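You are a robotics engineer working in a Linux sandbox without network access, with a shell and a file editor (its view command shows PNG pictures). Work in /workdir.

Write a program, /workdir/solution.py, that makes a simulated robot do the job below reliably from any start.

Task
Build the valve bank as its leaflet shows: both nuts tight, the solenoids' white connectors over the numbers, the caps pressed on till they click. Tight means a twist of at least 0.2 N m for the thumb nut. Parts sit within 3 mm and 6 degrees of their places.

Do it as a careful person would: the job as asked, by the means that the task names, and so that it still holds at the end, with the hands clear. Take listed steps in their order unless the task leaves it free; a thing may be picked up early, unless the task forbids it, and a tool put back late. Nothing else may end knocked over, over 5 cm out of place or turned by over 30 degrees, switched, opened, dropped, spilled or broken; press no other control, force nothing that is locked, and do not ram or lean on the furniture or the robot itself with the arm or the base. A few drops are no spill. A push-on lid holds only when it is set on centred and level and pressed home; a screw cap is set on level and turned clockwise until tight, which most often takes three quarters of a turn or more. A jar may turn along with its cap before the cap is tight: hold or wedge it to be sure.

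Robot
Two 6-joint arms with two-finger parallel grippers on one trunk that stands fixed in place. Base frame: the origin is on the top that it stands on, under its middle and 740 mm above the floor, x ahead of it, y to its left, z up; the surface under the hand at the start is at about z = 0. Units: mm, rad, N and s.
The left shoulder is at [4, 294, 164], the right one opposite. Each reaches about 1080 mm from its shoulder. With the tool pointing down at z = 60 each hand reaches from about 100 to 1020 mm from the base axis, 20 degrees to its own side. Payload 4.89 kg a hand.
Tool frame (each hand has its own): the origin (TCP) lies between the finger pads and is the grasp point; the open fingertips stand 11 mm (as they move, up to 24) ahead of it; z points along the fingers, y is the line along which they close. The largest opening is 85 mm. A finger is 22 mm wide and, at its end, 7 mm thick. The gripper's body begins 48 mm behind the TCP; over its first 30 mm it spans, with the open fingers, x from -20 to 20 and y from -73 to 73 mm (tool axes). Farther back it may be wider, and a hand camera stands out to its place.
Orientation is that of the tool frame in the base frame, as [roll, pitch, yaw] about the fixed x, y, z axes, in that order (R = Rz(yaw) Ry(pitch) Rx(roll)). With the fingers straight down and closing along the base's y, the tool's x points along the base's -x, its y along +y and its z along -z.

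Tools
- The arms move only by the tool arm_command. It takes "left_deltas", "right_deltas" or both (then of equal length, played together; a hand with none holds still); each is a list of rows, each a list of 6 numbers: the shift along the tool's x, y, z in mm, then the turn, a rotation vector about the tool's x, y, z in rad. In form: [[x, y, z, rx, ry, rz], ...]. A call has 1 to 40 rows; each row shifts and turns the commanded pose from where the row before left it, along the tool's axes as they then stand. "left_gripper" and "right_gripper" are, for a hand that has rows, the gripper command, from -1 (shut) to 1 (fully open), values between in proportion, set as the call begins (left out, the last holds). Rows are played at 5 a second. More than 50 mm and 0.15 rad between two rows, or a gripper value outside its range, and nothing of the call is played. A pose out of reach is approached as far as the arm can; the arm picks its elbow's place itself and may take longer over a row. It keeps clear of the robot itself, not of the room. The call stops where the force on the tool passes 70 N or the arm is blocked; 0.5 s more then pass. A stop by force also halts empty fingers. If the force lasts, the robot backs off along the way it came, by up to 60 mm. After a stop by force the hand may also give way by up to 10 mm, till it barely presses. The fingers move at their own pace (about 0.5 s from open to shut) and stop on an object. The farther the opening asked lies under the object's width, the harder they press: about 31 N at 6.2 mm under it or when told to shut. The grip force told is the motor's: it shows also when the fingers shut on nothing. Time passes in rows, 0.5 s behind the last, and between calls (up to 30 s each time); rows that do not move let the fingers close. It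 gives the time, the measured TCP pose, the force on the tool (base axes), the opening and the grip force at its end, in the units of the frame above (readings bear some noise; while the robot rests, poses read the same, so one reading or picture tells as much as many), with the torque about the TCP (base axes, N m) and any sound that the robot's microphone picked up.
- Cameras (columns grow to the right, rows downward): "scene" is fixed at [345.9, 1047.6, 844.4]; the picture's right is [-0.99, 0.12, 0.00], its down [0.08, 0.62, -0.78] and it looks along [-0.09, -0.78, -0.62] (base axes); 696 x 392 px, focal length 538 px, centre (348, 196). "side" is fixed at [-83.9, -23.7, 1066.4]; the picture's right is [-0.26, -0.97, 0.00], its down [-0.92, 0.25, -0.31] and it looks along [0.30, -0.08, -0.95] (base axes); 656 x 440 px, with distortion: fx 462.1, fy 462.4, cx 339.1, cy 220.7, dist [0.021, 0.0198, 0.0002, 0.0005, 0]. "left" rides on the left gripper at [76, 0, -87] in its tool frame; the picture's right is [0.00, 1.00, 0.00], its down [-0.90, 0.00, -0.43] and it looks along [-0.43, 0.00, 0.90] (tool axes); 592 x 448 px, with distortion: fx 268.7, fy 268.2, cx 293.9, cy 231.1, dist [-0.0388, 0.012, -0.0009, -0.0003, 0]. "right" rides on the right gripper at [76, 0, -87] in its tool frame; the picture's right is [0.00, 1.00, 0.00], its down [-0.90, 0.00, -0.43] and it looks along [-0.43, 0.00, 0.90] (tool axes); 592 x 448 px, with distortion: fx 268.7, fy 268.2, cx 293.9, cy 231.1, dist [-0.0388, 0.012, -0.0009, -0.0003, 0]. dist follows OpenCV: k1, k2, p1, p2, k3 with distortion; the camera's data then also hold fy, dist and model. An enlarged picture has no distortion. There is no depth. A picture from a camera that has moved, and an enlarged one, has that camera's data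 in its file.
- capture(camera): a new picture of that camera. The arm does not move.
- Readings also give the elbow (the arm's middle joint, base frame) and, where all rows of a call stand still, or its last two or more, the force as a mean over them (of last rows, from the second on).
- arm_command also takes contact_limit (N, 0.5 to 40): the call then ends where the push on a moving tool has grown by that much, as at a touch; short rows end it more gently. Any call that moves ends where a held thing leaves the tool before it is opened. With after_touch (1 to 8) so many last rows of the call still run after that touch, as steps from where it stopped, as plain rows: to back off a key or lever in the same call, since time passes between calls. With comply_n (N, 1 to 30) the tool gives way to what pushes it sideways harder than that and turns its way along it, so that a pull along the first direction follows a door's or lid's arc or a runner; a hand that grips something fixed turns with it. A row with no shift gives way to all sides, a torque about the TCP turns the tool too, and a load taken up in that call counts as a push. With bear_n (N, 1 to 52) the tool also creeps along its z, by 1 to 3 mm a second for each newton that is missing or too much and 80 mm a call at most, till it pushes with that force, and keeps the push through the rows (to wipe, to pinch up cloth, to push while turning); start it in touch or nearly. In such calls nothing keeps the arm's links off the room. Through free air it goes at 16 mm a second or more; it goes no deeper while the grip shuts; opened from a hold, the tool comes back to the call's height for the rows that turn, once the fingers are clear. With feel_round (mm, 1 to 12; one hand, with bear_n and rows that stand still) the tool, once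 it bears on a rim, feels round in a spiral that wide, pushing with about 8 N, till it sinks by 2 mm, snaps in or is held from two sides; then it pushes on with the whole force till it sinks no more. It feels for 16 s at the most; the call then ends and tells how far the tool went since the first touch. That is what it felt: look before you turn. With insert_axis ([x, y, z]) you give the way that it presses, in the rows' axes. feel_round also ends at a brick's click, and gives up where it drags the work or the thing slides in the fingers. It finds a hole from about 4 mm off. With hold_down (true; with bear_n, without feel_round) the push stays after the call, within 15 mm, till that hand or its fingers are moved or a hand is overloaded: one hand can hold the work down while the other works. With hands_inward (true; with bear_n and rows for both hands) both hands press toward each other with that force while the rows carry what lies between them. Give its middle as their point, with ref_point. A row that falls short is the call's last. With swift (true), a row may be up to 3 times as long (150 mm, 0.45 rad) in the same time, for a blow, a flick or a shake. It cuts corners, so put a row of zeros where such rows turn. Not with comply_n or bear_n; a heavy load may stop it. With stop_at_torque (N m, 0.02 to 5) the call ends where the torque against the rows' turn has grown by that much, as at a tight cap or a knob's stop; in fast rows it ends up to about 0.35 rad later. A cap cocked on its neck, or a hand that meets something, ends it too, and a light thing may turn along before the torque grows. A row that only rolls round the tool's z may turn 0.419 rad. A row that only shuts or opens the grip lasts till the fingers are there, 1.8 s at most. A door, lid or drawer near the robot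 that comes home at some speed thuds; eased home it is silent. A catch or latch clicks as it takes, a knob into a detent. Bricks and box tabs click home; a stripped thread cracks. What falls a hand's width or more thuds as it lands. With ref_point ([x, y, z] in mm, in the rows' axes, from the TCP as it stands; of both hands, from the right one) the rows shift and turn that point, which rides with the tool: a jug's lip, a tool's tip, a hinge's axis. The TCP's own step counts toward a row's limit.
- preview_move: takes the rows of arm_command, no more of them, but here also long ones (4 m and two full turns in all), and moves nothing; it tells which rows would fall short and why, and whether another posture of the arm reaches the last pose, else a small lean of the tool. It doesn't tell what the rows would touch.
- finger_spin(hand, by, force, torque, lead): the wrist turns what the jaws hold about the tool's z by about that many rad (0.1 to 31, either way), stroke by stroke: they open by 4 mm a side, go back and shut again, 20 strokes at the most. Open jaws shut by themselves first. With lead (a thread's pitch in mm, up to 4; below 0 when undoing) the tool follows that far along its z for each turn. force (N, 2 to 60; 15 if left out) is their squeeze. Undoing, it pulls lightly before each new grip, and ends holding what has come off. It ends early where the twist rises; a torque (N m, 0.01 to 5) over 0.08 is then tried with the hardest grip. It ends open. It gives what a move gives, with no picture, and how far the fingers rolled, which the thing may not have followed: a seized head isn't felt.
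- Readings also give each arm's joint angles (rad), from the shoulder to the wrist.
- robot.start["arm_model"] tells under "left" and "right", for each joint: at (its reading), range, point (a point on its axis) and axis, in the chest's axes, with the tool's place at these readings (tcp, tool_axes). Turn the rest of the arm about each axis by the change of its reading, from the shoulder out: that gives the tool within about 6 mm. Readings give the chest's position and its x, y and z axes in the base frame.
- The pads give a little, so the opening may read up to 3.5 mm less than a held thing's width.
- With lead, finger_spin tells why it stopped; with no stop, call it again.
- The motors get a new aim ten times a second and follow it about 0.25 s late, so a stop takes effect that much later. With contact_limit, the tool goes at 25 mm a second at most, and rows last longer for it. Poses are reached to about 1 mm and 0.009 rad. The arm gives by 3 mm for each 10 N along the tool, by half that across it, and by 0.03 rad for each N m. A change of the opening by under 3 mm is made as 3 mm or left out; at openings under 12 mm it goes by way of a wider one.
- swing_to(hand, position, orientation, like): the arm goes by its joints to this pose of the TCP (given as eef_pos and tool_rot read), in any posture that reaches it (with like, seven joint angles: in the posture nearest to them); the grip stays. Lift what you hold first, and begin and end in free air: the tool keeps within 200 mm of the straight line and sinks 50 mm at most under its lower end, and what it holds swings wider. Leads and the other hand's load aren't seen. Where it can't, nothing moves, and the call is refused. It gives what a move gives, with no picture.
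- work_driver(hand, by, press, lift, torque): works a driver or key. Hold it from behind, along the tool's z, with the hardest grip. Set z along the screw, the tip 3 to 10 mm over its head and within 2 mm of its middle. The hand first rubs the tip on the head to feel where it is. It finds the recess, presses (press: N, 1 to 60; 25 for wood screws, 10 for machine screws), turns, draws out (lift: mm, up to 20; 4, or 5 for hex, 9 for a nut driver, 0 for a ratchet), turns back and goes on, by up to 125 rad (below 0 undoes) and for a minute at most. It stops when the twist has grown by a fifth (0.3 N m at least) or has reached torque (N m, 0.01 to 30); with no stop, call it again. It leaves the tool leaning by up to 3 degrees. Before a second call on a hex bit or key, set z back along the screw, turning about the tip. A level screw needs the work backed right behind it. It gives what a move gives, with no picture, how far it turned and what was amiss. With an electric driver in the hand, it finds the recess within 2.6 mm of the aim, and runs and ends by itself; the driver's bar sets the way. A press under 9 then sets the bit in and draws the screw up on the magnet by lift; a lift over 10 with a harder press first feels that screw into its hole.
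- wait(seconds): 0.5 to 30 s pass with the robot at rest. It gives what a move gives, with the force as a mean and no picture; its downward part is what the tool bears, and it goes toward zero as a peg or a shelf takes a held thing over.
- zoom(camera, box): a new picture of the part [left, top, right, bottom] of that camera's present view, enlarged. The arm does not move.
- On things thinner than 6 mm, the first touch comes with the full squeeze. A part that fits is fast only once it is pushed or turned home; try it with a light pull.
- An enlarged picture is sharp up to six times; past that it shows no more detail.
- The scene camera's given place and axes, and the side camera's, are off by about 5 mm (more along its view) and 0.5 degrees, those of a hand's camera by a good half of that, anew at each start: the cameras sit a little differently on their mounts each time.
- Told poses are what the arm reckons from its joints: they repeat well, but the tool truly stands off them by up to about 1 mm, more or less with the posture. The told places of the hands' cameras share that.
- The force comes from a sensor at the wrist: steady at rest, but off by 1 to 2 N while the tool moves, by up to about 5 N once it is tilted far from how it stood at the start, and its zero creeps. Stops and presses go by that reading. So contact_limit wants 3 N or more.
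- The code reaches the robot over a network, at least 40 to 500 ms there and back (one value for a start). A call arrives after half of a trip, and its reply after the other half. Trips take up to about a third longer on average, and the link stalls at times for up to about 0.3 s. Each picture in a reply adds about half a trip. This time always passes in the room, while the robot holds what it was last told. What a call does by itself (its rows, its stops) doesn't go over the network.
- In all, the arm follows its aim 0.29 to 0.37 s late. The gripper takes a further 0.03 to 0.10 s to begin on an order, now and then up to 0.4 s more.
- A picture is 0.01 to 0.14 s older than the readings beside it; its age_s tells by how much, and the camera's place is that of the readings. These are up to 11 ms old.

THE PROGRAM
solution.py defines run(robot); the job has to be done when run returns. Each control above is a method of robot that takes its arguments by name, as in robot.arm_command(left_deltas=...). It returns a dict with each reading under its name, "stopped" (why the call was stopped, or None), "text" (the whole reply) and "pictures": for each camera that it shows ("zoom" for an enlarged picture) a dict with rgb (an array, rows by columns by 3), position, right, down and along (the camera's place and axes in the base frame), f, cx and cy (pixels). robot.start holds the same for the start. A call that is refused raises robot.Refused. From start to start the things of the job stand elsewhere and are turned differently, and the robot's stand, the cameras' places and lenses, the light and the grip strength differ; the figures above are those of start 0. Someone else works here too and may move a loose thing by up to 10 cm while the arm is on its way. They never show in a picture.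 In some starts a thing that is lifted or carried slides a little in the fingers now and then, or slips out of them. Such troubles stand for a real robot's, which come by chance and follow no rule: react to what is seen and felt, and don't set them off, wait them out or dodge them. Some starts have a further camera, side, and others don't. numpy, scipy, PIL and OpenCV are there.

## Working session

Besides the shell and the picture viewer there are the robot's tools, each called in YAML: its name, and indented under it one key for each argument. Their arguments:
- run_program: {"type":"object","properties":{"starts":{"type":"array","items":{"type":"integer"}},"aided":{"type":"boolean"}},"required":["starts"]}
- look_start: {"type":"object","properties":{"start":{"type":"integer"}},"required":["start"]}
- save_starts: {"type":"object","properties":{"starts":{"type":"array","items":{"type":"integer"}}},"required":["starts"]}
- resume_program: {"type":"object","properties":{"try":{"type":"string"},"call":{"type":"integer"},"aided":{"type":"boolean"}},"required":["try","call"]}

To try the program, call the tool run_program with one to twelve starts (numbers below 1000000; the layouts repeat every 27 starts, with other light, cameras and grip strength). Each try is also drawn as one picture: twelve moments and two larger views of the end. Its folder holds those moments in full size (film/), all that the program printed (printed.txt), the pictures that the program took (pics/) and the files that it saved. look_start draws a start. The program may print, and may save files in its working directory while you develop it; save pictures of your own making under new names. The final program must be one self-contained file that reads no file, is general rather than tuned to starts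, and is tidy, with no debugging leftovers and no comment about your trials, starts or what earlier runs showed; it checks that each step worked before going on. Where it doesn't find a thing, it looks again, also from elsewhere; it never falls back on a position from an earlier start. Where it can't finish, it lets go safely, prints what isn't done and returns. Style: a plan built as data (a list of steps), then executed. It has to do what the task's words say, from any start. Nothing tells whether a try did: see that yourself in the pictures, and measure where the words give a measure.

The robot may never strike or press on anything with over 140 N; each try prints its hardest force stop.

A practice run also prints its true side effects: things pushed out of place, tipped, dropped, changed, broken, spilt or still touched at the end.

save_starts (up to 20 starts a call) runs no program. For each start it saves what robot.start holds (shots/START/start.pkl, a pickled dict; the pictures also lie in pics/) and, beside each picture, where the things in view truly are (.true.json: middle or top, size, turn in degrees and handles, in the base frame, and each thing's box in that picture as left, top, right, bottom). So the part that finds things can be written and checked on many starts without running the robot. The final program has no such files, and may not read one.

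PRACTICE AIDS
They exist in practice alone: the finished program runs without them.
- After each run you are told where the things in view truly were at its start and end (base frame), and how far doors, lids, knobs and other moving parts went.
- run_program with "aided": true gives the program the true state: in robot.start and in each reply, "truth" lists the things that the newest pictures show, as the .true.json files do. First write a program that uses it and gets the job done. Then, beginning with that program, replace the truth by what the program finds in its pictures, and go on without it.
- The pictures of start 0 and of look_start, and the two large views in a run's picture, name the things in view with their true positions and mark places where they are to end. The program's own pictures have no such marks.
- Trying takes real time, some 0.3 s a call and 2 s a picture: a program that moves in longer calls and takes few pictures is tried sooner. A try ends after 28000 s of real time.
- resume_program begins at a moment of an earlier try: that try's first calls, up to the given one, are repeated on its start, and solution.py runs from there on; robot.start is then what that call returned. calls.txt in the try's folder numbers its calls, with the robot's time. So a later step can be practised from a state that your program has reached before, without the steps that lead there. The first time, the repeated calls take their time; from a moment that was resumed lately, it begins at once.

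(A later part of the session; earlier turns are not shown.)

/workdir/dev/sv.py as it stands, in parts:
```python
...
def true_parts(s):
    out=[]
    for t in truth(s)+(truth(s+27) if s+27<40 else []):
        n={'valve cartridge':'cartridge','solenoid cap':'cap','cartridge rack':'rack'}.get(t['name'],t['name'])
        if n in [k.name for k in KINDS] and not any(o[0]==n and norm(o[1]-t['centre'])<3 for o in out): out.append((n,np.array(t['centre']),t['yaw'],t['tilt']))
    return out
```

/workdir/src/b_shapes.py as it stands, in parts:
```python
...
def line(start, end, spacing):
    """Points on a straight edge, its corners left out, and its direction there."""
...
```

```bash
cd /workdir && cat src/d_kin.py src/e_room.py src/f_arm.py
```

```text
# ---------------------------------------------------------------- the robot's build

SIDES = {'left': 1, 'right': -1}
SHOULDER_HEIGHT, SHOULDER_OFFSET, ELBOW_OFFSET, WRIST_OFFSET = 164.0, 138.0, 131.0, 127.0
UPPER_ARM, FOREARM, WRIST_LINK, HAND_LENGTH = 425.0, 392.0, 100.0, 242.0
JOINT_LOW = np.array([-2.9, -1.6, 0.15, -1.1, 0.3, -3.0])
JOINT_HIGH = np.array([2.9, 1.9, 2.82, 4.7, 2.84, 3.0])
FULL_OPENING = 85.0


def arm_foot(side):
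    return np.array([60.0, 420.0 * side, 0.0])


def tip_ahead(opening):
    """How far the fingertips stand ahead of the TCP: they swing on links."""
    link = 57.15
    return 24.3 - link + np.sqrt(link ** 2 - (opening / 2 - 6) ** 2)


def forward(side, joints):
    """For rows of joint angles: the tool's poses, and the links as (start, end, radius)."""
    q = np.atleast_2d(joints).T[..., None]
    out = np.hstack([np.cos(q[0]), -side * np.sin(q[0]), 0 * q[0]])
    inner = side * np.cross(out, UP)
    foot = arm_foot(side) + 0 * out
    shoulder = foot + SHOULDER_HEIGHT * UP + SHOULDER_OFFSET * inner
    upper = np.sin(q[1]) * out + np.cos(q[1]) * UP
    elbow = shoulder + UPPER_ARM * upper - ELBOW_OFFSET * inner
    wrist = elbow + FOREARM * (np.sin(q[1] + q[2]) * out + np.cos(q[1] + q[2]) * UP)
    pitch = q[1] + q[2] - q[3]
    link = np.cos(pitch) * out - np.sin(pitch) * UP
    knee = wrist + WRIST_OFFSET * inner
    centre = knee + WRIST_LINK * link
    z = np.cos(q[4]) * inner - np.sin(q[4]) * (np.sin(pitch) * out + np.cos(pitch) * UP)
    x = side * np.sin(q[5]) * np.cross(z, link) - np.cos(q[5]) * link
    poses = np.tile(np.eye(4), (len(out), 1, 1))
    poses[:, :3] = np.stack([x, np.cross(z, x), z, centre + HAND_LENGTH * z], -1)
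    links = [(foot, foot + 183 * UP, 60), (shoulder - 100 * inner, shoulder + 20 * inner, 60),
             (shoulder, shoulder + 400 * upper, 50), (elbow + 20 * inner, elbow + 140 * inner, 55),
             (elbow, wrist, 38), (wrist - 20 * inner, knee, 40),
             (knee - 10 * link, centre + 10 * link, 40), (centre - 20 * z, centre + 105 * z, 40)]
    return poses, links


def solve_joints(side, pose):
    """The joint angles for a tool pose, elbow up; None where there are none."""
    z = pose[:3, 2]
    centre = pose[:3, 3] - HAND_LENGTH * z - arm_foot(side)
    offset = SHOULDER_OFFSET - ELBOW_OFFSET + WRIST_OFFSET
    distance = norm(centre[:2])
    if distance < offset + 20:
        return None
    bearing = np.arctan2(centre[1], centre[0]) + side * np.arcsin(offset / distance)
    out = np.array([np.cos(bearing), np.sin(bearing), 0.0])
    inner = side * np.array([out[1], -out[0], 0.0])
    pitch = np.arctan2(-z @ out, -z[2])
    reach = centre @ out - WRIST_LINK * np.cos(pitch)
    rise = centre[2] - SHOULDER_HEIGHT + WRIST_LINK * np.sin(pitch)
    cosine = (reach ** 2 + rise ** 2 - UPPER_ARM ** 2 - FOREARM ** 2) / (2 * UPPER_ARM * FOREARM)
    if abs(cosine) > 1:
        return None
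    elbow = np.arccos(cosine)
    lift = np.arctan2(reach, rise) - np.arctan2(FOREARM * np.sin(elbow), UPPER_ARM + FOREARM * cosine)
    link = np.cos(pitch) * out - np.sin(pitch) * UP
    roll = np.arctan2(side * pose[:3, 0] @ np.cross(z, link), -pose[:3, 0] @ link)
    joints = np.array([wrap(-side * bearing), lift, elbow, lift + elbow - pitch,
                       np.arccos(np.clip(inner @ z, -1, 1)), roll])
    return joints if ((JOINT_LOW < joints) & (joints < JOINT_HIGH)).all() else None


def finger_balls(opening):
    """Balls (x, y, z, radius) that cover the fingers and their links, in the tool's frame."""
    tip, half = tip_ahead(opening), opening / 2
    knuckle = np.array([0, half + 19, tip - 51, 13])
    crank = np.array([0, 51 + opening / 10, -62 - opening / 4, 13])
    one = [[x, half + 4, tip - 4, 4.5] for x in (-7, 0, 7)]
    one += [[x, half + 6, tip - back, 6.5] for x in (-5, 5) for back in (12, 22, 32)]
    one += [[x, half + 6, tip - 45, 10] for x in (-5, 5)]
    one += [knuckle + share * (crank - knuckle) for share in (0, 1 / 3, 2 / 3, 1)]
    return np.vstack([one, np.array(one) * [1, -1, 1, 1]])


HAND_BALLS = np.array(
    [[0, y, z, 21] for y in (-17, 17) for z in (-68, -88)]
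    + [[*point, 14] for point in ring(25, -112, 0, 0, 8)[0]]
    + [[-44, y, z, 14] for y in (-6, 6) for z in (-93, -109)]
    + [[81, 0, -98, 20], [55, 0, -114, 9]], float)



# ---------------------------------------------------------------- clearance and routes

MAST_POLE = (np.array([[0.0, 0.0, 106.0]]), np.array([[-165.0, 0.0, 850.0]]), 20)
MAST_FOOT = Shape([Rod(55, 0, 40, 'any'), Rod(45, 40, 90, 'any'), box(185, 50, 90, 106, 'any', x=-17.5)])
PARKED = np.array([1.75, -0.1, 0.4, 0.3, PI / 2, 0.0])
# The distances (mm) that the robot's controller keeps between its own links.
OWN_MARGINS, OTHER_POST_MARGIN, OTHER_ARM_MARGIN = (42, 30, 42), 18, 45
POLE_MARGINS = {'arm': 24, 'wrist': 10, 'hand': 10, 'fingers': 10, 'load': 10}
WALL_MARGIN = 15


def capsule_gap(points, capsule):
    start, end, radius = capsule
    start, span = start[:, None], (end - start)[:, None]
    share = np.clip(((points - start) * span).sum(-1) / (span * span).sum(-1), 0, 1)
    return norm(points - start - share[..., None] * span) - radius


def capsule_balls(capsules):
    centres, radii = [], []
    for start, end, radius in capsules:
        share = np.linspace(0, 1, int(norm(end[0] - start[0]) / 30) + 2)
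        centres.append(start[:, None] + share[None, :, None] * (end - start)[:, None])
        radii.append(np.full(len(share), radius))
    return np.hstack(centres), np.concatenate(radii)


def riding_balls(poses, balls):
    return balls[:, :3] @ poses[:, :3, :3].transpose(0, 2, 1) + poses[:, None, :3, 3], balls[:, 3]


def arm_capsules(side, joints):
    """An arm at rest as capsules, the last one round its whole hand."""
    poses, links = forward(side, joints)
    tool, along = poses[:, :3, 3], poses[:, :3, 2]
    return links + [(tool - 100 * along, tool - 60 * along, 100)]


def rod_between(start, end, radius):
    """A capsule as a shape with its pose."""
    length = norm(end - start)
    cuts = np.linspace(-0.6 * radius, length + 0.6 * radius, int(length / 80) + 2)
    pose = shift(*start)
    pose[:3, :3] = Rotation.align_vectors([end - start], [UP])[0].as_matrix()
    return Shape([Rod(radius, a, b, 'any') for a, b in zip(cuts, cuts[1:])]), pose


def arm_screens(side, joints):
    """What of an arm may stand between a camera and the bench."""
    return [rod_between(start[0], end[0], radius + 10) for start, end, radius in forward(side, joints)[1]]


def shape_gap(centres, shape, pose):
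    """The distance of points from a shape; infinite for those that are far from it."""
    gap = np.full(centres.shape[:-1], np.inf)
    near = norm(centres - apply(pose, shape.middle)) < shape.radius + 120
    if near.any():
        gap[near] = shape.gap(apply(inverse(pose), centres[near]))
    return gap


@dataclass
class Room:
    """What one arm has to keep clear of, with its fingers at `opening` and holding `load`."""
    side: int
    other: np.ndarray
    things: list
    bounds: np.ndarray
    opening: float
    load: np.ndarray = None
    floor: float = 0.0
    finger_margin: float = 1.5
    body_margin: float = 7.0

    def gaps(self, joints):
        """The room (mm) left beyond each margin: a row for each pair that might meet."""
        poses, links = forward(self.side, joints)
        groups = {'arm': capsule_balls(links[1:5]), 'wrist': capsule_balls(links[5:]),
                  'hand': riding_balls(poses, HAND_BALLS),
                  'fingers': riding_balls(poses, finger_balls(self.opening))}
        if self.load is not None:
            groups['load'] = riding_balls(poses, np.c_[self.load, np.zeros(len(self.load))])
        post, *others = arm_capsules(-self.side, self.other)
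        gaps = []
        for name, (centres, radii) in groups.items():
            guards = [(post, OTHER_POST_MARGIN), (MAST_POLE, POLE_MARGINS[name])]
            guards += [(capsule, OTHER_ARM_MARGIN) for capsule in others]
            guards += zip(links, OWN_MARGINS) if name != 'arm' else []
            fine = name in ('fingers', 'load')
            margin = self.finger_margin if fine else self.body_margin
            each = [capsule_gap(centres, capsule) - kept for capsule, kept in guards]
            each += [shape_gap(centres, *thing) - margin
                     for thing in self.things + [(MAST_FOOT, np.eye(4))]]
            for axis in (0, 1):
                each += [centres[..., axis] - self.bounds[0, axis] - WALL_MARGIN,
                         self.bounds[1, axis] - centres[..., axis] - WALL_MARGIN]
            each.append(centres[..., 2] - (self.floor if fine else margin))
            gaps.append((np.array(each) - radii).min(-1))
        return np.vstack(gaps)

    def rate(self, poses):
        """For each tool pose its least gap; far below zero if it is out of reach."""
        solved = [solve_joints(self.side, pose) for pose in poses]
        reached = np.array([joints is not None for joints in solved])
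        rates = np.full(len(solved), -1e3)
        if reached.any():
            rates[reached] = self.gaps([joints for joints in solved if joints is not None]).min(0)
        return rates

    def routes(self, start, goal):
        """Yields clear routes, each a list of joint angles, the plainest first.

        A gap that is too small at an end of the route may stay as small on the way.
        """
        least = np.minimum(self.gaps([start, goal]).min(1, keepdims=True) - 2, 0)

        def is_clear(a, b):
            path = np.linspace(a, b, int(np.abs(b - a).max() / 0.03) + 2)
            return all((self.gaps(part) >= least).all() for part in (path[::6], path))

        def raised(joints, height):
            return solve_joints(self.side, shift(z=height) @ forward(self.side, joints)[0][0])

        def detours():
            yield []
            for height in (30, 80, 160, 280):
                yield [raised((start + goal) / 2, height)]
                yield [raised(start, height), raised(goal, height)]
            chance = np.random.default_rng(0)
            for attempt in range(400):
                vias = np.linspace(start, goal, 3 + attempt % 2)[1:-1]
                stray = chance.normal(size=vias.shape) * [0.4, 0.4, 0.5, 0, 0, 0.6]
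                stray[:, 3] = stray[:, 1] + stray[:, 2]
                yield list(np.clip(vias + stray * min(0.4 + attempt / 60, 1.5), JOINT_LOW, JOINT_HIGH))

        for vias in detours():
            route = [start, *vias, goal]
            if all(via is not None for via in vias) and all(map(is_clear, route, route[1:])):
                yield route


# ---------------------------------------------------------------- one arm

ROW_SHIFT, ROW_TURN, ROWS_A_SECOND, ROWS_A_CALL = 49.0, 0.148, 5, 40
CAMERA_IN_TOOL = np.array([[0, -0.903, -0.43, 76], [1, 0, 0, 0], [0, -0.43, 0.903, -87], [0, 0, 0, 1]])


def rows_through(poses):
    return np.array([untwist(inverse(a) @ b) for a, b in zip(poses, poses[1:])])


def hand_shape(opening):
    """Boxes round the gripper, in the tool's frame: what it hides from its camera."""
    tip, half = tip_ahead(opening), opening / 2
    solids = [box(46, 150, -110, -54, 'any')]
    for side in (-1, 1):
        solids += [box(24, 11, tip - 40, tip + 1, 'any', y=side * (half + 4.5)),
                   box(24, 18, tip - 46, tip - 16, 'any', y=side * (half + 9)),
                   box(40, 60, -50, tip - 36, 'any', y=side * (half + 28))]
    return Shape(solids, spacing=100)


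class Arm:
    """One arm with its gripper and camera. `aim` follows the commanded pose."""

    def __init__(self, robot, name):
        self.robot, self.name, self.side = robot, name, SIDES[name]
        self.readings = robot.start
        self.aim = self.pose
        self.mount = np.eye(4)
        self.calibrated = False

    def reading(self, key):
        return self.readings[f'{self.name}_{key}']

    @property
    def pose(self):
        pose = shift(*self.reading('eef_pos'))
        pose[:3, :3] = Rotation.from_euler('xyz', self.reading('tool_rot')).as_matrix()
        return pose

    @property
    def joints(self):
        return np.delete(self.reading('joint angles'), 2)

    @property
    def opening(self):
        return self.reading('width')

    @property
    def push(self):
        """The force with which something below bears against the tool."""
        return self.reading('wrist_force')[2]

    def play(self, rows, opening=None, **options):
        """Plays rows; returns why they were stopped, or None."""
        options[f'{self.name}_deltas'] = np.asarray(rows, float).tolist()
        if opening is not None:
            options[f'{self.name}_gripper'] = float(np.clip(2 * opening / FULL_OPENING - 1, -1, 1))
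        self.readings = self.robot.arm_command(**options)
        for row in rows:
            self.aim = self.aim @ twist(row)
        off = untwist(inverse(self.aim) @ self.pose)
        if self.readings['stopped'] or norm(off[:3]) > 2.5 or norm(off[3:]) > 0.025:
            self.aim = self.pose
        return self.readings['stopped']

    def follow(self, rows, goal, opening=None):
        """Plays rows through free air, and checks that the tool arrives."""
        for first in range(0, len(rows), ROWS_A_CALL):
            stopped = self.play(rows[first:first + ROWS_A_CALL], opening)
            if stopped:
                raise Trouble(f'the {self.name} arm was stopped: {stopped}')
        off = untwist(inverse(goal) @ self.pose)
        if norm(off[:3]) > 7 or norm(off[3:]) > 0.05:
            raise Trouble(f'the {self.name} arm fell {norm(off[:3]):.0f} mm short')

    def rows_to(self, goal, speed):
        step = untwist(inverse(self.aim) @ goal)
        longest = min(speed / ROWS_A_SECOND, ROW_SHIFT)
        count = int(max(norm(step[:3]) / longest, norm(step[3:]) / ROW_TURN)) + 1
        return rows_through([self.aim @ twist(step * k / count) for k in range(count + 1)])

    def glide(self, goal, speed=200, opening=None):
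        """Goes straight to a pose through free air."""
        self.follow(self.rows_to(goal, speed), goal, opening)

    def probe(self, goal, force, speed=25, opening=None):
        """Goes straight toward a pose, gently; returns whether it met something."""
        rows = self.rows_to(goal, speed)
        for first in range(0, len(rows), ROWS_A_CALL):
            stopped = self.play(rows[first:first + ROWS_A_CALL], opening, contact_limit=force)
            if stopped and 'as much as was asked' not in stopped:
                raise Trouble(f'the {self.name} arm was stopped: {stopped}')
            if stopped:
                return True
        return False

    def settle(self, goal, within=0.35, turn_within=0.012, tries=4):
        """Takes out what is left between the measured pose and the goal, across and in turn."""
        for _ in range(tries):
            off = untwist(inverse(self.pose) @ goal)
            if norm(off[:2]) < within and abs(off[5]) < turn_within:
                return
            self.glide(self.aim @ twist(0.6 * off))

    def grip(self, opening):
        self.play([np.zeros(6)], opening)

    def accepts(self, poses):
        """Whether the robot's own check lets the tool pass through these poses."""
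        chosen = np.unique(np.linspace(0, len(poses) - 1, ROWS_A_CALL).round().astype(int))
        rows = rows_through([self.aim] + [poses[index] for index in chosen])
        try:
            reply = self.robot.preview_move(**{f'{self.name}_deltas': rows.tolist()})
        except self.robot.Refused:
            return True
        return 'fall short' not in reply['text']

    def poses_between(self, start, goal):
        """Tool poses a row apart, on the way on which all joints turn evenly."""
        for count in itertools.count(1):
            poses = forward(self.side, np.linspace(start, goal, count + 1))[0]
            rows = rows_through(poses)
            if norm(rows[:, :3]).max() < ROW_SHIFT - 5 and norm(rows[:, 3:]).max() < ROW_TURN - 0.015:
                return list(poses[1:])

    def travel(self, goal, room, opening=None):
        """Goes to a pose by a route that is clear in the room."""
        joints = solve_joints(self.side, goal)
        if joints is None:
            raise Trouble(f'a pose is out of the {self.name} arm\'s reach')
        for route in itertools.islice(room.routes(self.joints, joints), 4):
            legs = [self.poses_between(a, b) for a, b in zip(route, route[1:])]
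            if self.accepts(sum(legs, [])):
                for poses in legs:
                    rows = np.vstack([self.rows_to(poses[0], np.inf), *rows_through(poses)])
                    self.follow(rows, poses[-1], opening)
                return
        raise Trouble(f'the {self.name} arm finds no clear route')

    def look(self, points=None):
        """A picture of the hand's camera; enlarged round the points, if any are given."""
        if points is None:
            picture = self.robot.capture(camera=self.name)['pictures'][self.name]
        else:
            wide = View(self.robot.start['pictures'][self.name])
            wide.pose = self.pose @ CAMERA_IN_TOOL
            pixels = wide.project(points)
            low, high = pixels.min(0), pixels.max(0)
            half = wide.size / 2 * np.clip(((high - low) / wide.size).max(), 0.2, 1)
            middle = np.clip((low + high) / 2, half, wide.size - half)
            part = np.r_[middle - half, middle + half].round().astype(int).tolist()
            picture = self.robot.zoom(camera=self.name, box=part)['pictures']['zoom']
        view = View(picture, self.mount)
        view.screens.append((hand_shape(self.opening), self.pose))
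        return view
```

```bash
cd /workdir && cat src/g_things.py src/h_chart.py
```

```text
# ---------------------------------------------------------------- the things of the job

STATIONS, STUDS = (-52.0, 0.0, 52.0), (-100.0, 100.0)
DECK, BAR_TOP, STEM_TOP = 45.0, 57.7, 99.0

# The manifold's x runs from station 1 to station 3; its numbers and ports are on its -y side.
MANIFOLD = Shape([box(290, 90, 0, 6, 'black'), box(236, 56, 6, DECK, 'steel')],
                 [Hole(10.4, DECK - 1, x) for x in STATIONS], spacing=4)
FITTINGS = Shape([box(22, 15, 14, 30, 'brass', x=129), box(18, 18, 12, 30, 'steel', x=-127)]
                 + [box(17, 14, 12, 29, 'blue', x, -35) for x in STATIONS]
                 + [Rod(4, DECK, 66, 'steel', x) for x in STUDS])

# The leaflet's x runs along its foot, its y up the sheet. Two of its pictures are landmarks:
# the cap, and the bank from above, onto which ABOVE_PANEL maps the manifold's frame.
LEAFLET_SLOPE = shift(z=6) @ turn(x=PI / 3)
ABOVE_PANEL = shift(150.5, 64) @ np.diag([0.314, 0.314, 0, 1])
LEAFLET = Shape([box(420, 300, -3, 0, 'white', y=150), box(91, 28, 0, 0.3, 'black', 150.5, 64),
                 box(21, 24, 0, 0.3, 'yellow', -14.5, 124.5)], spacing=5)
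LEAFLET_STAND = Shape([box(426, 304, -200, 1, 'any', y=150)])
CARTON_HEIGHT, CARTON_DEPTH = 135.0, 260.0


@dataclass(eq=False)
class Kind:
    """A kind of loose thing. `attitudes` are the ways it can rest, the proper one first."""
    name: str
    shape: Shape
    colour: str
    count: int
    attitudes: list
    is_round: bool = False

    def resting(self, attitude):
        """The pose in which it rests so on the origin."""
        middle = apply(attitude, self.shape.middle)
        return shift(-middle[0], -middle[1], -apply(attitude, self.shape.corners)[:, 2].min()) @ attitude


@dataclass(eq=False)
class Part:
    kind: Kind
    pose: np.ndarray
    merit: float = 0.0

    @property
    def middle(self):
        return apply(self.pose, self.kind.shape.middle)

    @property
    def thing(self):
        return self.kind.shape, self.pose


UPRIGHT, UPENDED, LYING = np.eye(4), turn(y=PI), turn(y=PI / 2)
CARTRIDGE = Kind('cartridge', Shape([Rod(10, 0, 23, 'brass'), Rod(14, 23, 27, 'brass'),
                                     Rod(6, 27, 66, 'steel'), Rod(4, 66, 77, 'steel')]),
                 'brass', 3, [UPRIGHT, turn(y=1.765), turn(y=1.4)], True)
BAR = Kind('clamp bar', Shape([box(232, 36, 0, 8, 'blue')], [Hole(6.4, 8, x) for x in STATIONS]
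                              + [Hole(4.2, 8, x) for x in STUDS], spacing=3), 'blue', 1, [UPRIGHT])
NUT = Kind('thumb nut', Shape([Rod(7, 0, 6, 'brass'), Rod(12.3, 6, 18, 'brass')],
                              [Hole(4.25, 18), Hole(4.25, 0)]),
           'brass', 2, [UPRIGHT, UPENDED, LYING, turn(y=0.85)], True)
CAP = Kind('cap', Shape([Rod(9.5, 0, 14.5, 'yellow')], [Hole(4.2, 0)]),
           'yellow', 3, [UPRIGHT, UPENDED, LYING], True)
SOLENOIDS = [Kind(f'{colour} solenoid',
                  Shape([box(30, 34, 0, 32, colour), box(20, 12, 6, 25, 'white', y=-23)],
                        [Hole(6.5, 32), Hole(6.5, 0)]),
                  colour, 1, [UPRIGHT, LYING, turn(x=-PI / 2), turn(x=PI / 2)])
             for colour in ('red', 'black', 'green')]
RACK = Kind('rack', Shape([box(170, 48, 0, 20, 'tan')], spacing=4), 'tan', 1, [UPRIGHT])
BAR_REST = Kind('bar rest', Shape([box(12, 60, 0, 14, 'tan', x) for x in (-75, 75)]
                                  + [box(138, 16, 0, 7, 'tan')], spacing=4), 'tan', 1, [UPRIGHT])
KINDS = [BAR, RACK, BAR_REST, CARTRIDGE, NUT, CAP, *SOLENOIDS]


# ---------------------------------------------------------------- finding things

# Hues (degrees) once the bench's own colour is divided out.
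HUES = {'red': (-20, 15), 'tan': (15, 36.5), 'brass': (36.5, 46.7), 'yellow': (46.7, 65),
        'green': (110, 165), 'blue': (218, 255)}
LEAST_SATURATION, BLACK_LEVEL = 0.3, 0.5
CHART_CELLS = 800
Guess = namedtuple('Guess', 'agreed area pose')
agreed = attrgetter('agreed')


def disc(radius):
    size = 2 * int(round(radius)) + 1
    return cv2.getStructuringElement(cv2.MORPH_ELLIPSE, (size, size))


def fill(canvas, cells, value):
    corners = cv2.convexHull(np.clip(cells * 16, -1e6, 1e6).astype(np.int32))
    cv2.fillConvexPoly(canvas, corners, value, shift=4)


class Chart:
    """A picture laid flat on the bench, with a mask for each colour.

    The colours of the view's screens, the things already known, are left out of the masks.
    `blind` marks where they, or the picture's border, may hide something.
    """

    def __init__(self, view, bench):
        self.view, self.eye = view, view.eye
        self.cell = self.eye[2] / 270
        self.origin = view.on_level(view.centre, 0)[:2] - self.cell * CHART_CELLS / 2
        steps = np.arange(CHART_CELLS) * self.cell
        self.x, self.y = np.meshgrid(self.origin[0] + steps, self.origin[1] + steps)
        pixels = view.project(np.dstack([self.x, self.y, 0 * self.x]))
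        outside = ~view.inside(pixels)
        hidden = self.shadow(view.screens, 2)
        on_bench = ((bench[0, 0] < self.x) & (self.x < bench[1, 0])
                    & (bench[0, 1] < self.y) & (self.y < bench[1, 1]))
        self.blind = outside | hidden
        rgb = view.sample(pixels) + 6
        bare = on_bench & ~self.blind
        white = np.median(rgb[bare] if bare.sum() > 500 else rgb[~outside], axis=0)
        hue, saturation, self.light = cv2.split(cv2.cvtColor(rgb / white, cv2.COLOR_RGB2HSV))
        hue = (hue + 30) % 360 - 30
        self.masks, self.agreements = {}, {}
        for colour, (low, high) in HUES.items():
            known = self.shadow(view.screens, 4, ('any', colour))
            self.masks[colour] = ((low < hue) & (hue <= high) & (saturation > LEAST_SATURATION)
                                  & ~outside & ~known)
        self.masks['black'] = (self.light < BLACK_LEVEL) & (saturation < 0.4) & bare

    def cells(self, points):
        """Where points show in the chart."""
        reach = self.eye[2] / np.maximum(self.eye[2] - points[..., 2:], 1.0)
        return (self.eye[:2] + (points[..., :2] - self.eye[:2]) * reach - self.origin) / self.cell

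    def point(self, cell, z):
        """The point at height z that shows in a cell."""
        out = self.origin + np.asarray(cell) * self.cell - self.eye[:2]
        return np.r_[self.eye[:2] + out * (1 - z / self.eye[2]), z]

    def shadow(self, things, margin, colours=None):
        """The cells that the things' solids, or those of some colours, cover."""
        canvas = np.zeros((CHART_CELLS, CHART_CELLS), np.uint8)
        for shape, pose in things:
            for solid, hull in zip(shape.solids, shape.hulls):
                points = apply(pose, hull)
                if (colours is None or solid.colour in colours) and points[:, 2].min() < self.eye[2]:
                    fill(canvas, self.cells(points), 1)
        return cv2.dilate(canvas, disc(margin / self.cell)) > 0

    def blobs(self, colour, width, least_area):
        """Patches of a colour that are at least so wide: (middle cell, area), the largest first."""
        mask = cv2.morphologyEx(self.masks[colour].astype(np.uint8), cv2.MORPH_OPEN,
                                disc(width / 2 / self.cell))
        _, _, stats, middles = cv2.connectedComponentsWithStats(mask)
        areas = stats[1:, cv2.CC_STAT_AREA] * self.cell ** 2
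        return [(middles[k + 1], areas[k]) for k in np.argsort(-areas) if areas[k] > least_area]

    def agreement(self, colour):
        """What each cell says for a solid of a colour; for a grey one it can only speak against."""
        if colour not in self.agreements:
            if colour in self.masks:
                votes = np.where(self.masks[colour], 1, np.where(self.blind, -0.2, -1))
            else:
                votes = -0.5 * np.any(list(self.masks.values()), axis=0)
            self.agreements[colour] = votes.astype(np.float32)
        return self.agreements[colour]

    def match(self, shape, pose, reach):
        """Slides a shape over the bench to where its colours agree best with the chart.

        `agreed` is the area (mm2) that agrees less that which doesn't, `area` the shape's own.
        """
        hulls = [self.cells(apply(pose, hull)) for hull in shape.hulls]
        low, high = np.vstack(hulls).min(0), np.vstack(hulls).max(0)
        slack = int(reach / self.cell) + 1
        low, high = np.floor(low).astype(int), np.ceil(high).astype(int) + 1
        if (high - low).max() > 2 * CHART_CELLS:
            return Guess(-np.inf, 1.0, pose)
        drawn = np.zeros((high - low)[::-1], np.uint8)
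        colours = [solid.colour for solid in shape.solids]
        for index in shape.far_to_near(apply(inverse(pose), self.eye)):
            fill(drawn, hulls[index] - low, colours.index(colours[index]) + 1)
        scores = sum(cv2.matchTemplate(window(self.agreement(colour), low - slack, high + slack),
                                       (drawn == colours.index(colour) + 1).astype(np.float32),
                                       cv2.TM_CCORR) for colour in set(colours))
        _, best, _, place = cv2.minMaxLoc(scores)
        z = apply(pose, shape.middle)[2]
        slide = (np.array(place) - slack) * self.cell * (1 - z / self.eye[2])
        return Guess(best * self.cell ** 2, (drawn > 0).sum() * self.cell ** 2, shift(*slide) @ pose)

    def placed(self, shape, pose, colour, cell):
        """The pose, shifted over the bench till the shape's solids of a colour show in a cell."""
        points = np.vstack([hull for solid, hull in zip(shape.solids, shape.hulls)
                            if solid.colour == colour])
        anchor = apply(pose, (points.min(0) + points.max(0)) / 2)
        return shift(*(self.point(cell, anchor[2]) - anchor)) @ pose


def window(image, low, high):
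    """A part of an image, which may reach over its border."""
    return cv2.warpAffine(image, np.float32([[1, 0, -low[0]], [0, 1, -low[1]]]), tuple(map(int, high - low)),
                          flags=cv2.INTER_NEAREST, borderValue=-0.2)


def refine(views, shape, pose, spreads, reaches):
    """Fits a shape that is near a pose. `spreads` are for base x, y, z and turns about them."""
    middle = shift(*apply(pose, shape.middle))

    def moved(values):
        return middle @ twist(values) @ inverse(middle) @ pose

    fit = fit_edges(views, shape, lambda values, view: inverse(view.pose) @ moved(values),
                    np.maximum(spreads, 1e-4), reaches)
    return moved(fit.values), fit


def best_supported(fits):
    """Of fits of a large shape, the pose that the pictures bear out best; None if none will do."""
    fits = [(fit.support, pose) for pose, fit in fits if fit.support > 0.5 and fit.count > 150]
    return max(fits, key=lambda each: each[0])[1] if fits else None


def find_manifold(charts):
    """The manifold's pose, perhaps end for end; None if it doesn't show."""
    fits = []
    for chart in charts:
        ahead = shift(*chart.view.on_level(chart.view.centre * [1, 0.7], 0))
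        pose = max((chart.match(MANIFOLD, ahead @ turn(z=yaw), 300)
                    for yaw in np.arange(60) * PI / 60), key=agreed).pose
        guess = max((chart.match(MANIFOLD, pose @ turn(z=yaw), 20) for yaw in (-0.025, 0, 0.025)),
                    key=agreed)
        fits.append(refine([chart.view], MANIFOLD, guess.pose, (8, 8, 0, 0, 0, 0.05), (8, 6, 4)))
    return best_supported(fits)


def right_way_round(charts, pose):
    """Of the manifold's two ways round, that which has its silencer and ports where they show."""
    def shown(way):
        return sum((chart.masks[colour] & chart.shadow([(FITTINGS, way)], 1, [colour])).sum()
                   for chart in charts for colour in ('brass', 'blue'))

    return max((pose, pose @ turn(z=PI)), key=shown)


def lights_at(charts, points):
    """How light the charts show rows of points; masked where they don't show them."""
    lights = []
    for chart in charts:
        column, row = np.clip(chart.cells(points), 0, CHART_CELLS - 1).astype(int).transpose(2, 0, 1)
        lights.append(np.ma.masked_array(chart.light[row, column], chart.blind[row, column]))
    return np.ma.hstack(lights)


def find_leaflet(charts):
    """The leaflet's pose, found by its yellow cap and its dark view from above; or None."""
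    panel = apply(ABOVE_PANEL, [[x, y, 0] for x in range(-120, 121, 30) for y in (-30, 0, 30)])
    paper = apply(ABOVE_PANEL, [[x, y, 0] for x in range(-120, 121, 30) for y in (-90, 90)])
    fits = []
    for chart in charts:
        for cell, _ in chart.blobs('yellow', 8, 400):
            poses = [chart.placed(LEAFLET, turn(z=yaw) @ LEAFLET_SLOPE, 'yellow', cell)
                     for yaw in np.linspace(-0.8, 0.8, 81) - PI / 2]
            dark, light = (lights_at(charts, np.array([apply(pose, points) for pose in poses]))
                           for points in (panel, paper))
            contrast = (light.mean(1) - 2 * light.std(1) - dark.mean(1)).filled(-1)
            fits.append(refine([each.view for each in charts], LEAFLET, poses[contrast.argmax()],
                               (8, 8, 0, 0, 0, 0.05), (12, 8, 6, 4)))
    return best_supported(fits)


def find_cartons(charts):
    """How far ahead the row of cartons begins; None if it doesn't show."""
    fronts = []
    for chart in charts:
        card = (chart.masks['tan'] | chart.masks['brass']).astype(np.uint8)
        wide = cv2.morphologyEx(card, cv2.MORPH_OPEN, np.ones((int(90 / chart.cell),) * 2, np.uint8))
        wide = cv2.dilate(wide, np.ones((1, int(200 / chart.cell)), np.uint8))
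        strip = cv2.morphologyEx(card, cv2.MORPH_OPEN, np.ones((int(40 / chart.cell), 1), np.uint8))
        _, labels = cv2.connectedComponents(strip)
        cartons = np.isin(labels, labels[(wide & strip) > 0])
        fronts += list(chart.x[0, cartons.argmax(1)[cartons.any(1)]])
    return np.percentile(fronts, 20) if fronts else None


def find_wall(charts, span):
    """Where, to the robot's right, the light bench ends at a dark wall; None if it doesn't show."""
    sides = np.arange(-450.0, -900.0, -4.0)
    points = np.dstack([*np.meshgrid(np.linspace(*span, 30), sides), np.zeros((len(sides), 30))])
    light = np.ma.log(np.ma.median(lights_at(charts, points), axis=1))
    drops = (light[:-2] - light[2:]).filled(0)
    return sides[drops.argmax() + 1] if drops.max() > 0.15 else None


def rest_poses(kind):
    """The poses in which a kind of thing may rest on the origin."""
    for attitude in kind.attitudes:
        spins = 1 if kind.is_round and abs(attitude[2, 2]) > 0.99 else 24
        for yaw in np.arange(spins) * (PI if kind.shape.radius > 60 else 2 * PI) / spins:
            yield turn(z=yaw) @ kind.resting(attitude)


def identify(chart, kinds, cell, area, level):
    """The parts that might explain a patch of colour, the likeliest first."""
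    guesses = []
    for kind in kinds:
        for pose in rest_poses(kind):
            pose = chart.placed(kind.shape, shift(z=level) @ pose, kind.colour, cell)
            guesses.append((chart.match(kind.shape, pose, 6 + kind.shape.radius / 3), kind))
    guesses.sort(key=lambda each: -each[0].agreed)
    tried, parts = [], []
    for guess, kind in guesses:
        points = apply(guess.pose, kind.shape.corners)
        if guess.agreed < 0.5 * guesses[0][0].agreed or len(tried) == 10:
            break
        if any(kind is other and is_alike(kind, guess.pose, pose) for other, pose in tried):
            continue
        tried.append((kind, guess.pose))
        pose, fit = refine([chart.view], kind.shape, guess.pose, (3, 3, 0, 0, 0, 0.15), (3, 2, 1.5, 1))
        guess = chart.match(kind.shape, pose, 0)
        part = Part(kind, pose, guess.agreed / area + fit.support)
        part.info = (guess.agreed / area, guess.agreed / guess.area, fit.support, fit.count)
        parts.append(part)
    return sorted(parts, key=lambda part: -part.merit)


def is_alike(kind, one, other):
    """Whether two poses of a thing differ by less than a fit can take up."""
    between = inverse(one) @ other
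    if kind.is_round:
        return between[2, 2] > 0.96 or (kind is not CARTRIDGE and between[2, 2] > 0.85)
    return norm(untwist(between)[3:]) < 0.6
```

```bash
cd /workdir && cat dev/env.py dev/world.py dev/sv.py dev/mk.sh; ls runs; ls runs/019_start0 runs/019_start0/pics; cat solution.py | tail -80
```

```text
import sys,glob,json,os
sys.path.insert(0,'/workdir/dev')
from cam import load,rect
from mont import mont
from truth import truth
for f in sorted(glob.glob('/workdir/src/*.py')):
    exec(compile(open(f).read(),f,'exec'))
def draw(view,items,k=2,img=None):
    im=cv2.resize(view.rgb,None,fx=k,fy=k,interpolation=cv2.INTER_CUBIC) if img is None else img
    for shape,pose in items:
        _,px,n=outline(view,shape,inverse(view.pose)@pose)
        for p in px: cv2.circle(im,tuple(np.round(((p+.5)*k-.5)*8).astype(int)),6,(255,0,255),-1,cv2.LINE_AA,3)
    return im
exec(open('/workdir/dev/env.py').read())
np.set_printoptions(suppress=True,precision=2,linewidth=200)
SOL=SOLENOIDS[0].shape
def layout(i):
    T=truth(i)
    for j in (i+27,):
        if j<40: 
            have={(t['name'],tuple(t['centre'])) for t in T}; T+=[t for t in truth(j) if (t['name'],tuple(t['centre'])) not in have]
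    parts=[];fixed=[]
    for t in T:
        c=np.array(t['centre']); P=shift(c[0],c[1],0)@turn(z=np.radians(t['yaw'])); n=t['name']
        if n=='valve cartridge': parts.append(('cartridge',CARTRIDGE.shape,P,t['tilt']))
        elif n=='clamp bar': parts.append(('bar',BAR.shape,P@shift(z=14),0))
        elif n=='thumb nut': parts.append(('nut',NUT.shape,P,0))
        elif n=='solenoid cap': parts.append(('cap',CAP.shape,P,0))
        elif 'solenoid' in n: parts.append((n.split()[0],SOL,P@shift(y=6),0))
        elif 'leaflet' in n: L=c; Lp=P
        elif 'rack' in n: fixed.append((Shape([box(170,48,0,20,'t')]),P))
    fx=469 if L[0]>500 else 419; cy=round((L[1]+3)/50)*50
    fixed.append((Shape([box(420,200,0,328,'w',y=100)]),Lp@shift(y=-96.5)@turn(x=-np.arctan2(193,265))))
    fixed.append((Shape([box(260,1400,0,140,'t')]),shift(fx+130,cy,0)))
    M=shift(fx-215,cy,0)@turn(z=-PI/2)
    return parts,fixed,M,np.array([[-330,cy-600],[L[0]+100,900]])
exec(open('/workdir/dev/world.py').read())
import time
OLDPARK=np.array([1.75,-.1,.4,.3,PI/2,0])
SS=(2,3,5,8,10,14,15,19,21,23,24)
def views(s,cal=True):
    V=[View(load(f),np.load(f'/workdir/tmp/mount{s}.npy') if cal else None) for f in sorted(glob.glob(f'/workdir/runs/019_start{s}/pics/*_left.png'))[1:]]
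    for v in V:
        T=v.told@inverse(CAMERA_IN_TOOL); T[:3,:3]=Rotation.from_matrix(T[:3,:3]).as_matrix()
        v.screens+=[(hand_shape(85),T),(MAST_FOOT,np.eye(4)),rod_between(MAST_POLE[0][0],MAST_POLE[1][0],25)]+arm_screens(1,solve_joints(1,T))+arm_screens(-1,OLDPARK)
    return V
def fixed_screens(s):
    M=np.load(f'/workdir/tmp/M{s}.npy'); Lt=[t for t in truth(s) if 'leaflet' in t['name']][0]
    L=shift(*Lt['centre'][:2],0)@turn(z=np.radians(Lt['yaw']))@shift(y=-97.5)@LEAFLET_SLOPE
    fx=M[0,3]+215
    return [(MANIFOLD,M),(FITTINGS,M),(LEAFLET_STAND,L),(Shape([box(260,2400,0,135,'any')]),shift(fx+130))],np.array([[-45,M[1,3]-591],[fx,700]])
C0={'brass':(200,120,0),'yellow':(255,255,0),'red':(255,0,0),'green':(0,180,0),'black':(0,0,0),'blue':(0,0,255),'tan':(255,0,255)}
def show(c):
    im=np.clip(c.light*150+40,0,255).astype(np.uint8)[...,None].repeat(3,2)
    im[c.blind]=im[c.blind]*[.6,.9,.9]
    for k,m in c.masks.items(): im[m]=C0[k]
    return im
NAMES={'cartridge':'cartridge','nut':'thumb nut','cap':'cap','bar':'clamp bar','red':'red solenoid','black':'black solenoid','green':'green solenoid'}
def true_parts(s):
    out=[]
    for t in truth(s)+(truth(s+27) if s+27<40 else []):
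        n={'valve cartridge':'cartridge','solenoid cap':'cap','cartridge rack':'rack'}.get(t['name'],t['name'])
        if n in [k.name for k in KINDS] and not any(o[0]==n and norm(o[1]-t['centre'])<3 for o in out): out.append((n,np.array(t['centre']),t['yaw'],t['tilt']))
    return out
#!/bin/bash
cat "$@" > /workdir/solution.py
003_start0
004_start0
005_start0
006_start0
007_start0
008_start0
009_start0
010_start0
011_start0
012_start0
013_start0
014_start0
015_start0
016_start0
017_start0
018_start0
019_start10
019_start12
019_start14
019_start15
019_start19
019_start2
019_start21
019_start23
019_start24
019_start3
019_start5
019_start8
exec(open('/workdir/dev/t1.py').read())
import time,pickle
def run(robot):
    t0=time.time()
    l=Arm(robot,'left'); r=Arm(robot,'right'); B=np.array([[-330,-545],[620,800.]])
    for a in (l,r):
        print(a.pose[:3,3],a.joints)
        if a.pose[2,3]<340: a.glide(shift(z=340-a.pose[2,3])@a.aim)
    r.travel(forward(-1,PARKED)[0][0],Room(-1,l.joints,[],B,85,None,300))
    R=Room(1,r.joints,[],B,85,None,300); R.bounds=np.array([[-330,-545],[660,800.]])
    for p,yaw,lean in (((215,230,430),0,0),((215,-20,430),0,0),((215,-270,430),0,0),((300,-50,330),0,.3)):
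        l.travel(hand_pose(p,yaw,lean),R); l.look()
    R.floor=150
    for p,yaw in (((240,-50,215),-1.9),((240,-50,185),-.6),((240,-50,215),.7)):
        l.travel(hand_pose(p,yaw),R); l.look()
    print(time.time()-t0,l.readings['t'],time.time())ls: cannot access 'runs/019_start0': No such file or directory
ls: cannot access 'runs/019_start0/pics': No such file or directory
```

```bash
cd /workdir && cat dev/t1.py; cat runs/017_start0/solution.py | tail -90; cat tmp/p4.py
```

```text
exec(open('/workdir/dev/env.py').read())
np.set_printoptions(suppress=True,precision=3,linewidth=200)
def rep(a,tag,goal=None):
    L=a.readings; h=a.name
    extra={k:v for k,v in L.items() if not k.startswith(('left','right','chest','text','pictures','truth','stopped','arm_model')) and k!='t'}
    e='' if goal is None else 'err '+str((a.pose[:3,3]-goal[:3,3]).round(1))+str(untwist(inverse(goal)@a.pose)[3:].round(3))
    print(tag,L[h+'_eef_pos'],e,'F',L[h+'_wrist_force'],'T',L[h+'_ft_torque'],'w',L[h+'_width'],L[h+'_grip_force'],(L['stopped'] or '')[:120],extra or '','t',L['t'])
M0=np.load('/workdir/tmp/M0.npy')
LEAF=(Shape([box(300,1400,0,270,'w')]),shift(390+150,0,0))
BOUNDS=np.array([[-330,-640],[650,800.]])
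def room(a,b,floor=90,load=None): return Room(a.side,b.joints,[(Shape([box(300,1400,0,270,'w')]),shift(430+150,0,0))],BOUNDS,85,load,floor)
def park(a,b): 
    a.travel(forward(a.side,PARKED)[0][0],Room(a.side,b.joints,[],BOUNDS,85,None,100))
def calibrate(a,b,M):
    V=[]
    for yaw,h in((-1.3,170),(0,140),(1.3,170)):
        G=hand_pose([M[0,3],M[1,3],45+h],yaw+(.6 if a.side<0 else -.6)); a.travel(G,room(a,b),85); V.append(a.look())
    pl=lambda v,view: inverse(view.told@twist(v[4:]))@M@twist([v[0],v[1],v[2],0,0,v[3]])
    f=fit_edges(V,MANIFOLD,pl,[10,10,.01,.1,3,3,3,.01,.01,.01],[6,4,3,2,1.5,1,.7,.7]); v=f.values
    a.mount=twist(v[4:]); M=M@twist([v[0],v[1],v[2],0,0,v[3]]); print('cal',f,M[:3,3],heading(M)); return M
def flat(view,shape,T0,sp=(3,3,.3,.05),reaches=(3,2,1.5,1,.7,.7)):
    f=fit_edges([view],shape,lambda v,w:inverse(w.pose)@T0@twist([v[0],v[1],v[2],0,0,v[3]]),sp,reaches); v=f.values
    print('  fit',v,round(f.support,2),f.count); return T0@twist([v[0],v[1],v[2],0,0,v[3]])
def pick(a,b,shape,T,tipz,width,yaw):
    grip=hand_pose([0,0,tipz+tip_ahead(width)],yaw)
    a.travel(shift(z=110)@T@grip,room(a,b),width+18); v=a.look(); T=flat(v,shape,T,(4,4,.1,.05),(5,3,2,1.5,1,1))
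    G=T@grip; a.glide(shift(z=40)@G); a.settle(shift(z=40)@G,.6); a.probe(shift(z=-40)@a.aim,8); rep(a,'at grasp',G); a.grip(0); rep(a,'shut')
    held=inverse(a.pose)@T; a.glide(shift(z=110)@a.aim); return held
def hover(a,b,shape,held,M,place,up,w=None):
    a.travel(shift(z=100-place[2,3]+10)@M@place@inverse(held),room(a,b)); a.glide(shift(z=up)@M@place@inverse(held))
    v=a.look(); P=flat(v,shape,a.pose@held,(2,2,.1,.03),(2,1.5,1,.7,.7)); held=inverse(a.pose)@P; print('held',untwist(held@turn(y=PI))[:3])
    v.screens.append((shape,P)); M=flat(v,MANIFOLD,M,(2,2,.3,.01)); return held,M

def truths(robot,a,word):
    t=robot.capture(camera=a.name)['truth']
    t=t['things'] if isinstance(t,dict) else t
    print('     ',[(x['centre'],x['yaw'],x['tilt']) for x in t if word in x['name']])
def relay(a,b,shape,T,tipz,width,yaw,lean,xy):
    grip=shift(z=tipz+8+abs(lean)*4)@hand_pose([0,0,0],yaw,lean)@shift(z=8-tip_ahead(width))
    a.travel(T@grip@shift(z=-110),room(a,b),width+16); v=a.look(); T=flat(v,shape,T,(4,4,.1,.05),(5,3,2,1.5,1,1))
    G=T@grip; a.glide(G@shift(z=-40)); a.settle(G@shift(z=-40),.6); a.probe(a.aim@shift(z=40),8); rep(a,'at grasp',G); a.grip(0); rep(a,'shut')
    held=inverse(a.pose)@T; a.glide(a.aim@shift(z=-110)); P=T.copy(); P[:2,3]=xy
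    a.travel(shift(z=100)@P@inverse(held),room(a,b)); a.glide(shift(z=12)@P@inverse(held)); a.probe(shift(z=-16)@a.aim,4,15); rep(a,'put',P@inverse(held))
    a.grip(width+16); a.glide(a.aim@shift(z=-110)); return P
exec(open('/workdir/dev/t1.py').read())
def run(robot):
    l=Arm(robot,'left'); r=Arm(robot,'right')
    robot.start['pictures']={'right':load('/workdir/start0/pics/000_right.png'),'left':load('/workdir/start0/pics/000_left.png')}
    l.grip(40); l.glide(shift(z=60)@l.aim)
    l.mount=np.load('/workdir/tmp/mount0.npy'); M=M0
    T=relay(l,r,NUT,shift(47,-130,0),6.5,24.6,-1.5,-.35,(310,60)); truths(robot,l,'nut')
    held=pick(l,r,NUT,T,6.5,24.6,0)
    place=shift(100,0,57.6)@turn(z=PI/2+1.6)
    held,M=hover(l,r,NUT,held,M,place,16)
    G=M@place@inverse(held)
    l.settle(shift(z=16)@G,.3); rep(l,'above',shift(z=16)@G)
    hit=l.probe(shift(z=-20)@l.aim,4); rep(l,'down',G); print(l.joints); truths(robot,l,'nut')
    l.play([np.zeros(6)]*5,bear_n=6,comply_n=2); rep(l,'bear',G)
    for k in range(9):
        q=l.joints[5]; n=int((2.9+q)/.41)
        s=l.play([[0,0,1.25*.41/2/PI,0,0,.41]]*n,stop_at_torque=.2); rep(l,'stroke %.2f'%(l.joints[5]-q),G); truths(robot,l,'nut')
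        if s: break
        l.grip(34); l.play([[0,0,0,0,0,-.41]]*int((2.9-l.joints[5])/.41)); rep(l,'back',G); l.grip(0)
    for tq in (.2,.25,.5):
        l.grip(34); l.glide(l.aim@turn(z=.5)) if l.joints[5]>0 else l.glide(l.aim@turn(z=-.5)); l.grip(0)
        q=l.joints[5]; l.play([[0,0,0,0,0,.06]]*10,stop_at_torque=tq); rep(l,'tq %.2f turned %.3f'%(tq,l.joints[5]-q)); truths(robot,l,'nut')
    l.grip(40); l.glide(shift(z=60)@l.aim)
exec(open('/workdir/dev/sv.py').read())
import pickle
R=[];t0=time.time()
for s in SS:
    sc,bench=fixed_screens(s); T=true_parts(s)
    for k,v in enumerate(views(s)):
        v.screens+=sc; c=Chart(v,bench)
        for colour in ('blue','tan','brass','yellow','red','green','black'):
            kinds=[x for x in KINDS if x.colour==colour]
            for cell,area in c.blobs(colour,6,120):
                P=identify(c,kinds,cell,area,14 if colour=='blue' else 0)
                if not P: continue
                p=P[0]; n,ctr,yaw,tilt=min(T,key=lambda t:norm(t[1][:2]-p.middle[:2])); d=norm(ctr[:2]-p.middle[:2])
                ti=np.degrees(np.arccos(p.pose[2,2].clip(-1,1))); dy=np.degrees(wrap(heading(p.pose)-np.radians(yaw))) if 'sol' in n else 0
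                ok=n==p.kind.name and d<6 and abs(ti-tilt)<5 and abs(dy)<10
                R.append((s,k,ok,d,p.info,p.kind.name))
                if not ok: print(s,k,p.kind.name,p.middle[:2].round(),round(ti),round(area),np.round(p.info,2),'| true',n if d<40 else '-',round(d),round(dy),tilt,'|',[(q.kind.name[:4],round(np.degrees(np.arccos(q.pose[2,2].clip(-1,1)))),round(float(q.merit),2)) for q in P[:3]])
print(len(R),sum(r[2] for r in R),time.time()-t0)
for k in KINDS:
    x=np.array([(r[3],*r[4]) for r in R if r[2] and r[5]==k.name])
    if len(x): print(k.name,len(x),np.percentile(x,[2,50,98],axis=0).T.round(2).tolist())
```

View /workdir/start0/pics/000_side.png

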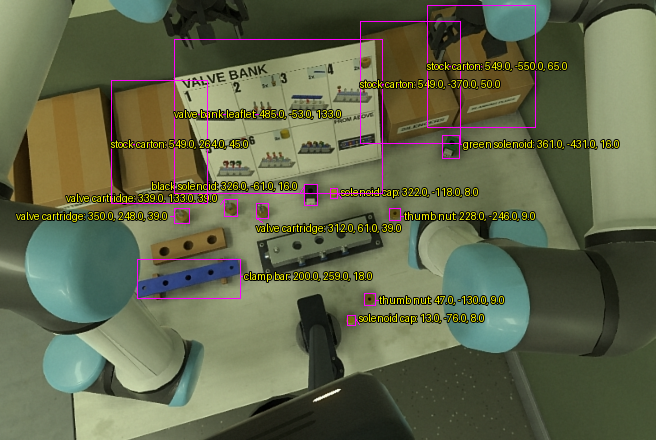

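```bash
cd /workdir && cat > tmp/q1.py <<'E'
exec(open('/workdir/dev/sv.py').read())
import matplotlib
E
python3 -c "import matplotlib; print(matplotlib.__version__)"; cat > tmp/q1.py <<'E'
exec(open('/workdir/dev/sv.py').read())
im=np.full((700,1500,3),255,np.uint8)
def px(p): return (int(750-p[1]),int(550-p[0]))
for x in range(-100,600,100): cv2.line(im,px((x,750)),px((x,-750)),(220,220,220)); cv2.putText(im,str(x),px((x,745)),0,.4,(0,0,0))
for y in range(-700,701,100): cv2.line(im,px((550,y)),px((-150,y)),(220,220,220)); cv2.putText(im,str(y),px((-140,y)),0,.4,(0,0,0))
for s in (1,-1): cv2.circle(im,px((60,420*s)),75,(100,100,100))
cv2.circle(im,px((0,0)),55,(100,100,100))
col={'cartridge':(200,120,0),'thumb nut':(255,0,255),'cap':(200,200,0),'red solenoid':(255,0,0),'green solenoid':(0,180,0),'black solenoid':(0,0,0),'clamp bar':(0,0,255),'rack':(150,100,50)}
cnt=[]
for i in range(27):
    T=true_parts(i); cnt.append(len(T))
    for n,c,yaw,tilt in T:
        cv2.circle(im,px(c),5,col[n],-1); cv2.putText(im,str(i),(px(c)[0]+5,px(c)[1]),0,.33,col[n])
        if n in('clamp bar','rack'):
            d=np.array([np.cos(np.radians(yaw)),np.sin(np.radians(yaw)),0])*(116 if n=='clamp bar' else 85); cv2.line(im,px(c-d),px(c+d),col[n])
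print(cnt)
cv2.imwrite('tmp/spread.png',im[...,::-1])
E
python3 tmp/q1.py; cat tmp/feas.py | head -70
```

```text
[12, 13, 13, 12, 12, 12, 13, 13, 13, 12, 13, 12, 13, 12, 12, 12, 13, 12, 13, 12, 13, 13, 12, 12, 13, 12, 13]
exec(open('/workdir/dev/world.py').read())
G={'cartridge':(29.5,12),'bar':(-1.5,36),'nut':(6.5,24.6),'cap':(4,19),'red':(10,30),'black':(10,30),'green':(10,30)}
for i in range(27):
    parts,fixed,M,B=layout(i); out=[]
    for k,(n,sh,P,tilt) in enumerate(parts):
        things=fixed+[(MANIFOLD,M)]+[(s,p) for j,(_,s,p,_) in enumerate(parts) if j!=k]
        tz,w=G[n]; yaws=np.arange(24)*PI/12 if n in('cartridge','nut','cap') else ([0,PI] if n=='bar' else [PI/2,-PI/2])
        res={}
        for lean in (0,.35,-.35,.7,-.7):
            for side in (1,-1):
                R=Room(side,PARKED,things,B,w+14)
                ps=[P@shift(z=tz+8+abs(lean)*4)@hand_pose([0,0,0],y,lean)@shift(z=8-tip_ahead(w)) for y in yaws]
                r=np.minimum(R.rate(ps),R.rate([shift(z=100)@p for p in ps]))
                res[abs(lean),side]=res.get((abs(lean),side),0)+(r>0).sum()
            if res[0,1]+res[0,-1]: break
        if not res[0,1]+res[0,-1]: out.append(f'{n}{P[:2,3]} '+str({k:int(v) for k,v in res.items() if v}))
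    st=[]
    for x in (-100,100):
        st.append([int((Room(side,PARKED,fixed,B,36).rate([M@hand_pose([x,0,88],y) for y in np.arange(24)*PI/12])>0).sum()) for side in (1,-1)])
    print(i,len(parts),st,out)Traceback (most recent call last):
  File "<string>", line 1, in <module>
    import matplotlib; print(matplotlib.__version__)
    ^^^^^^^^^^^^^^^^^
ModuleNotFoundError: No module named 'matplotlib'
```

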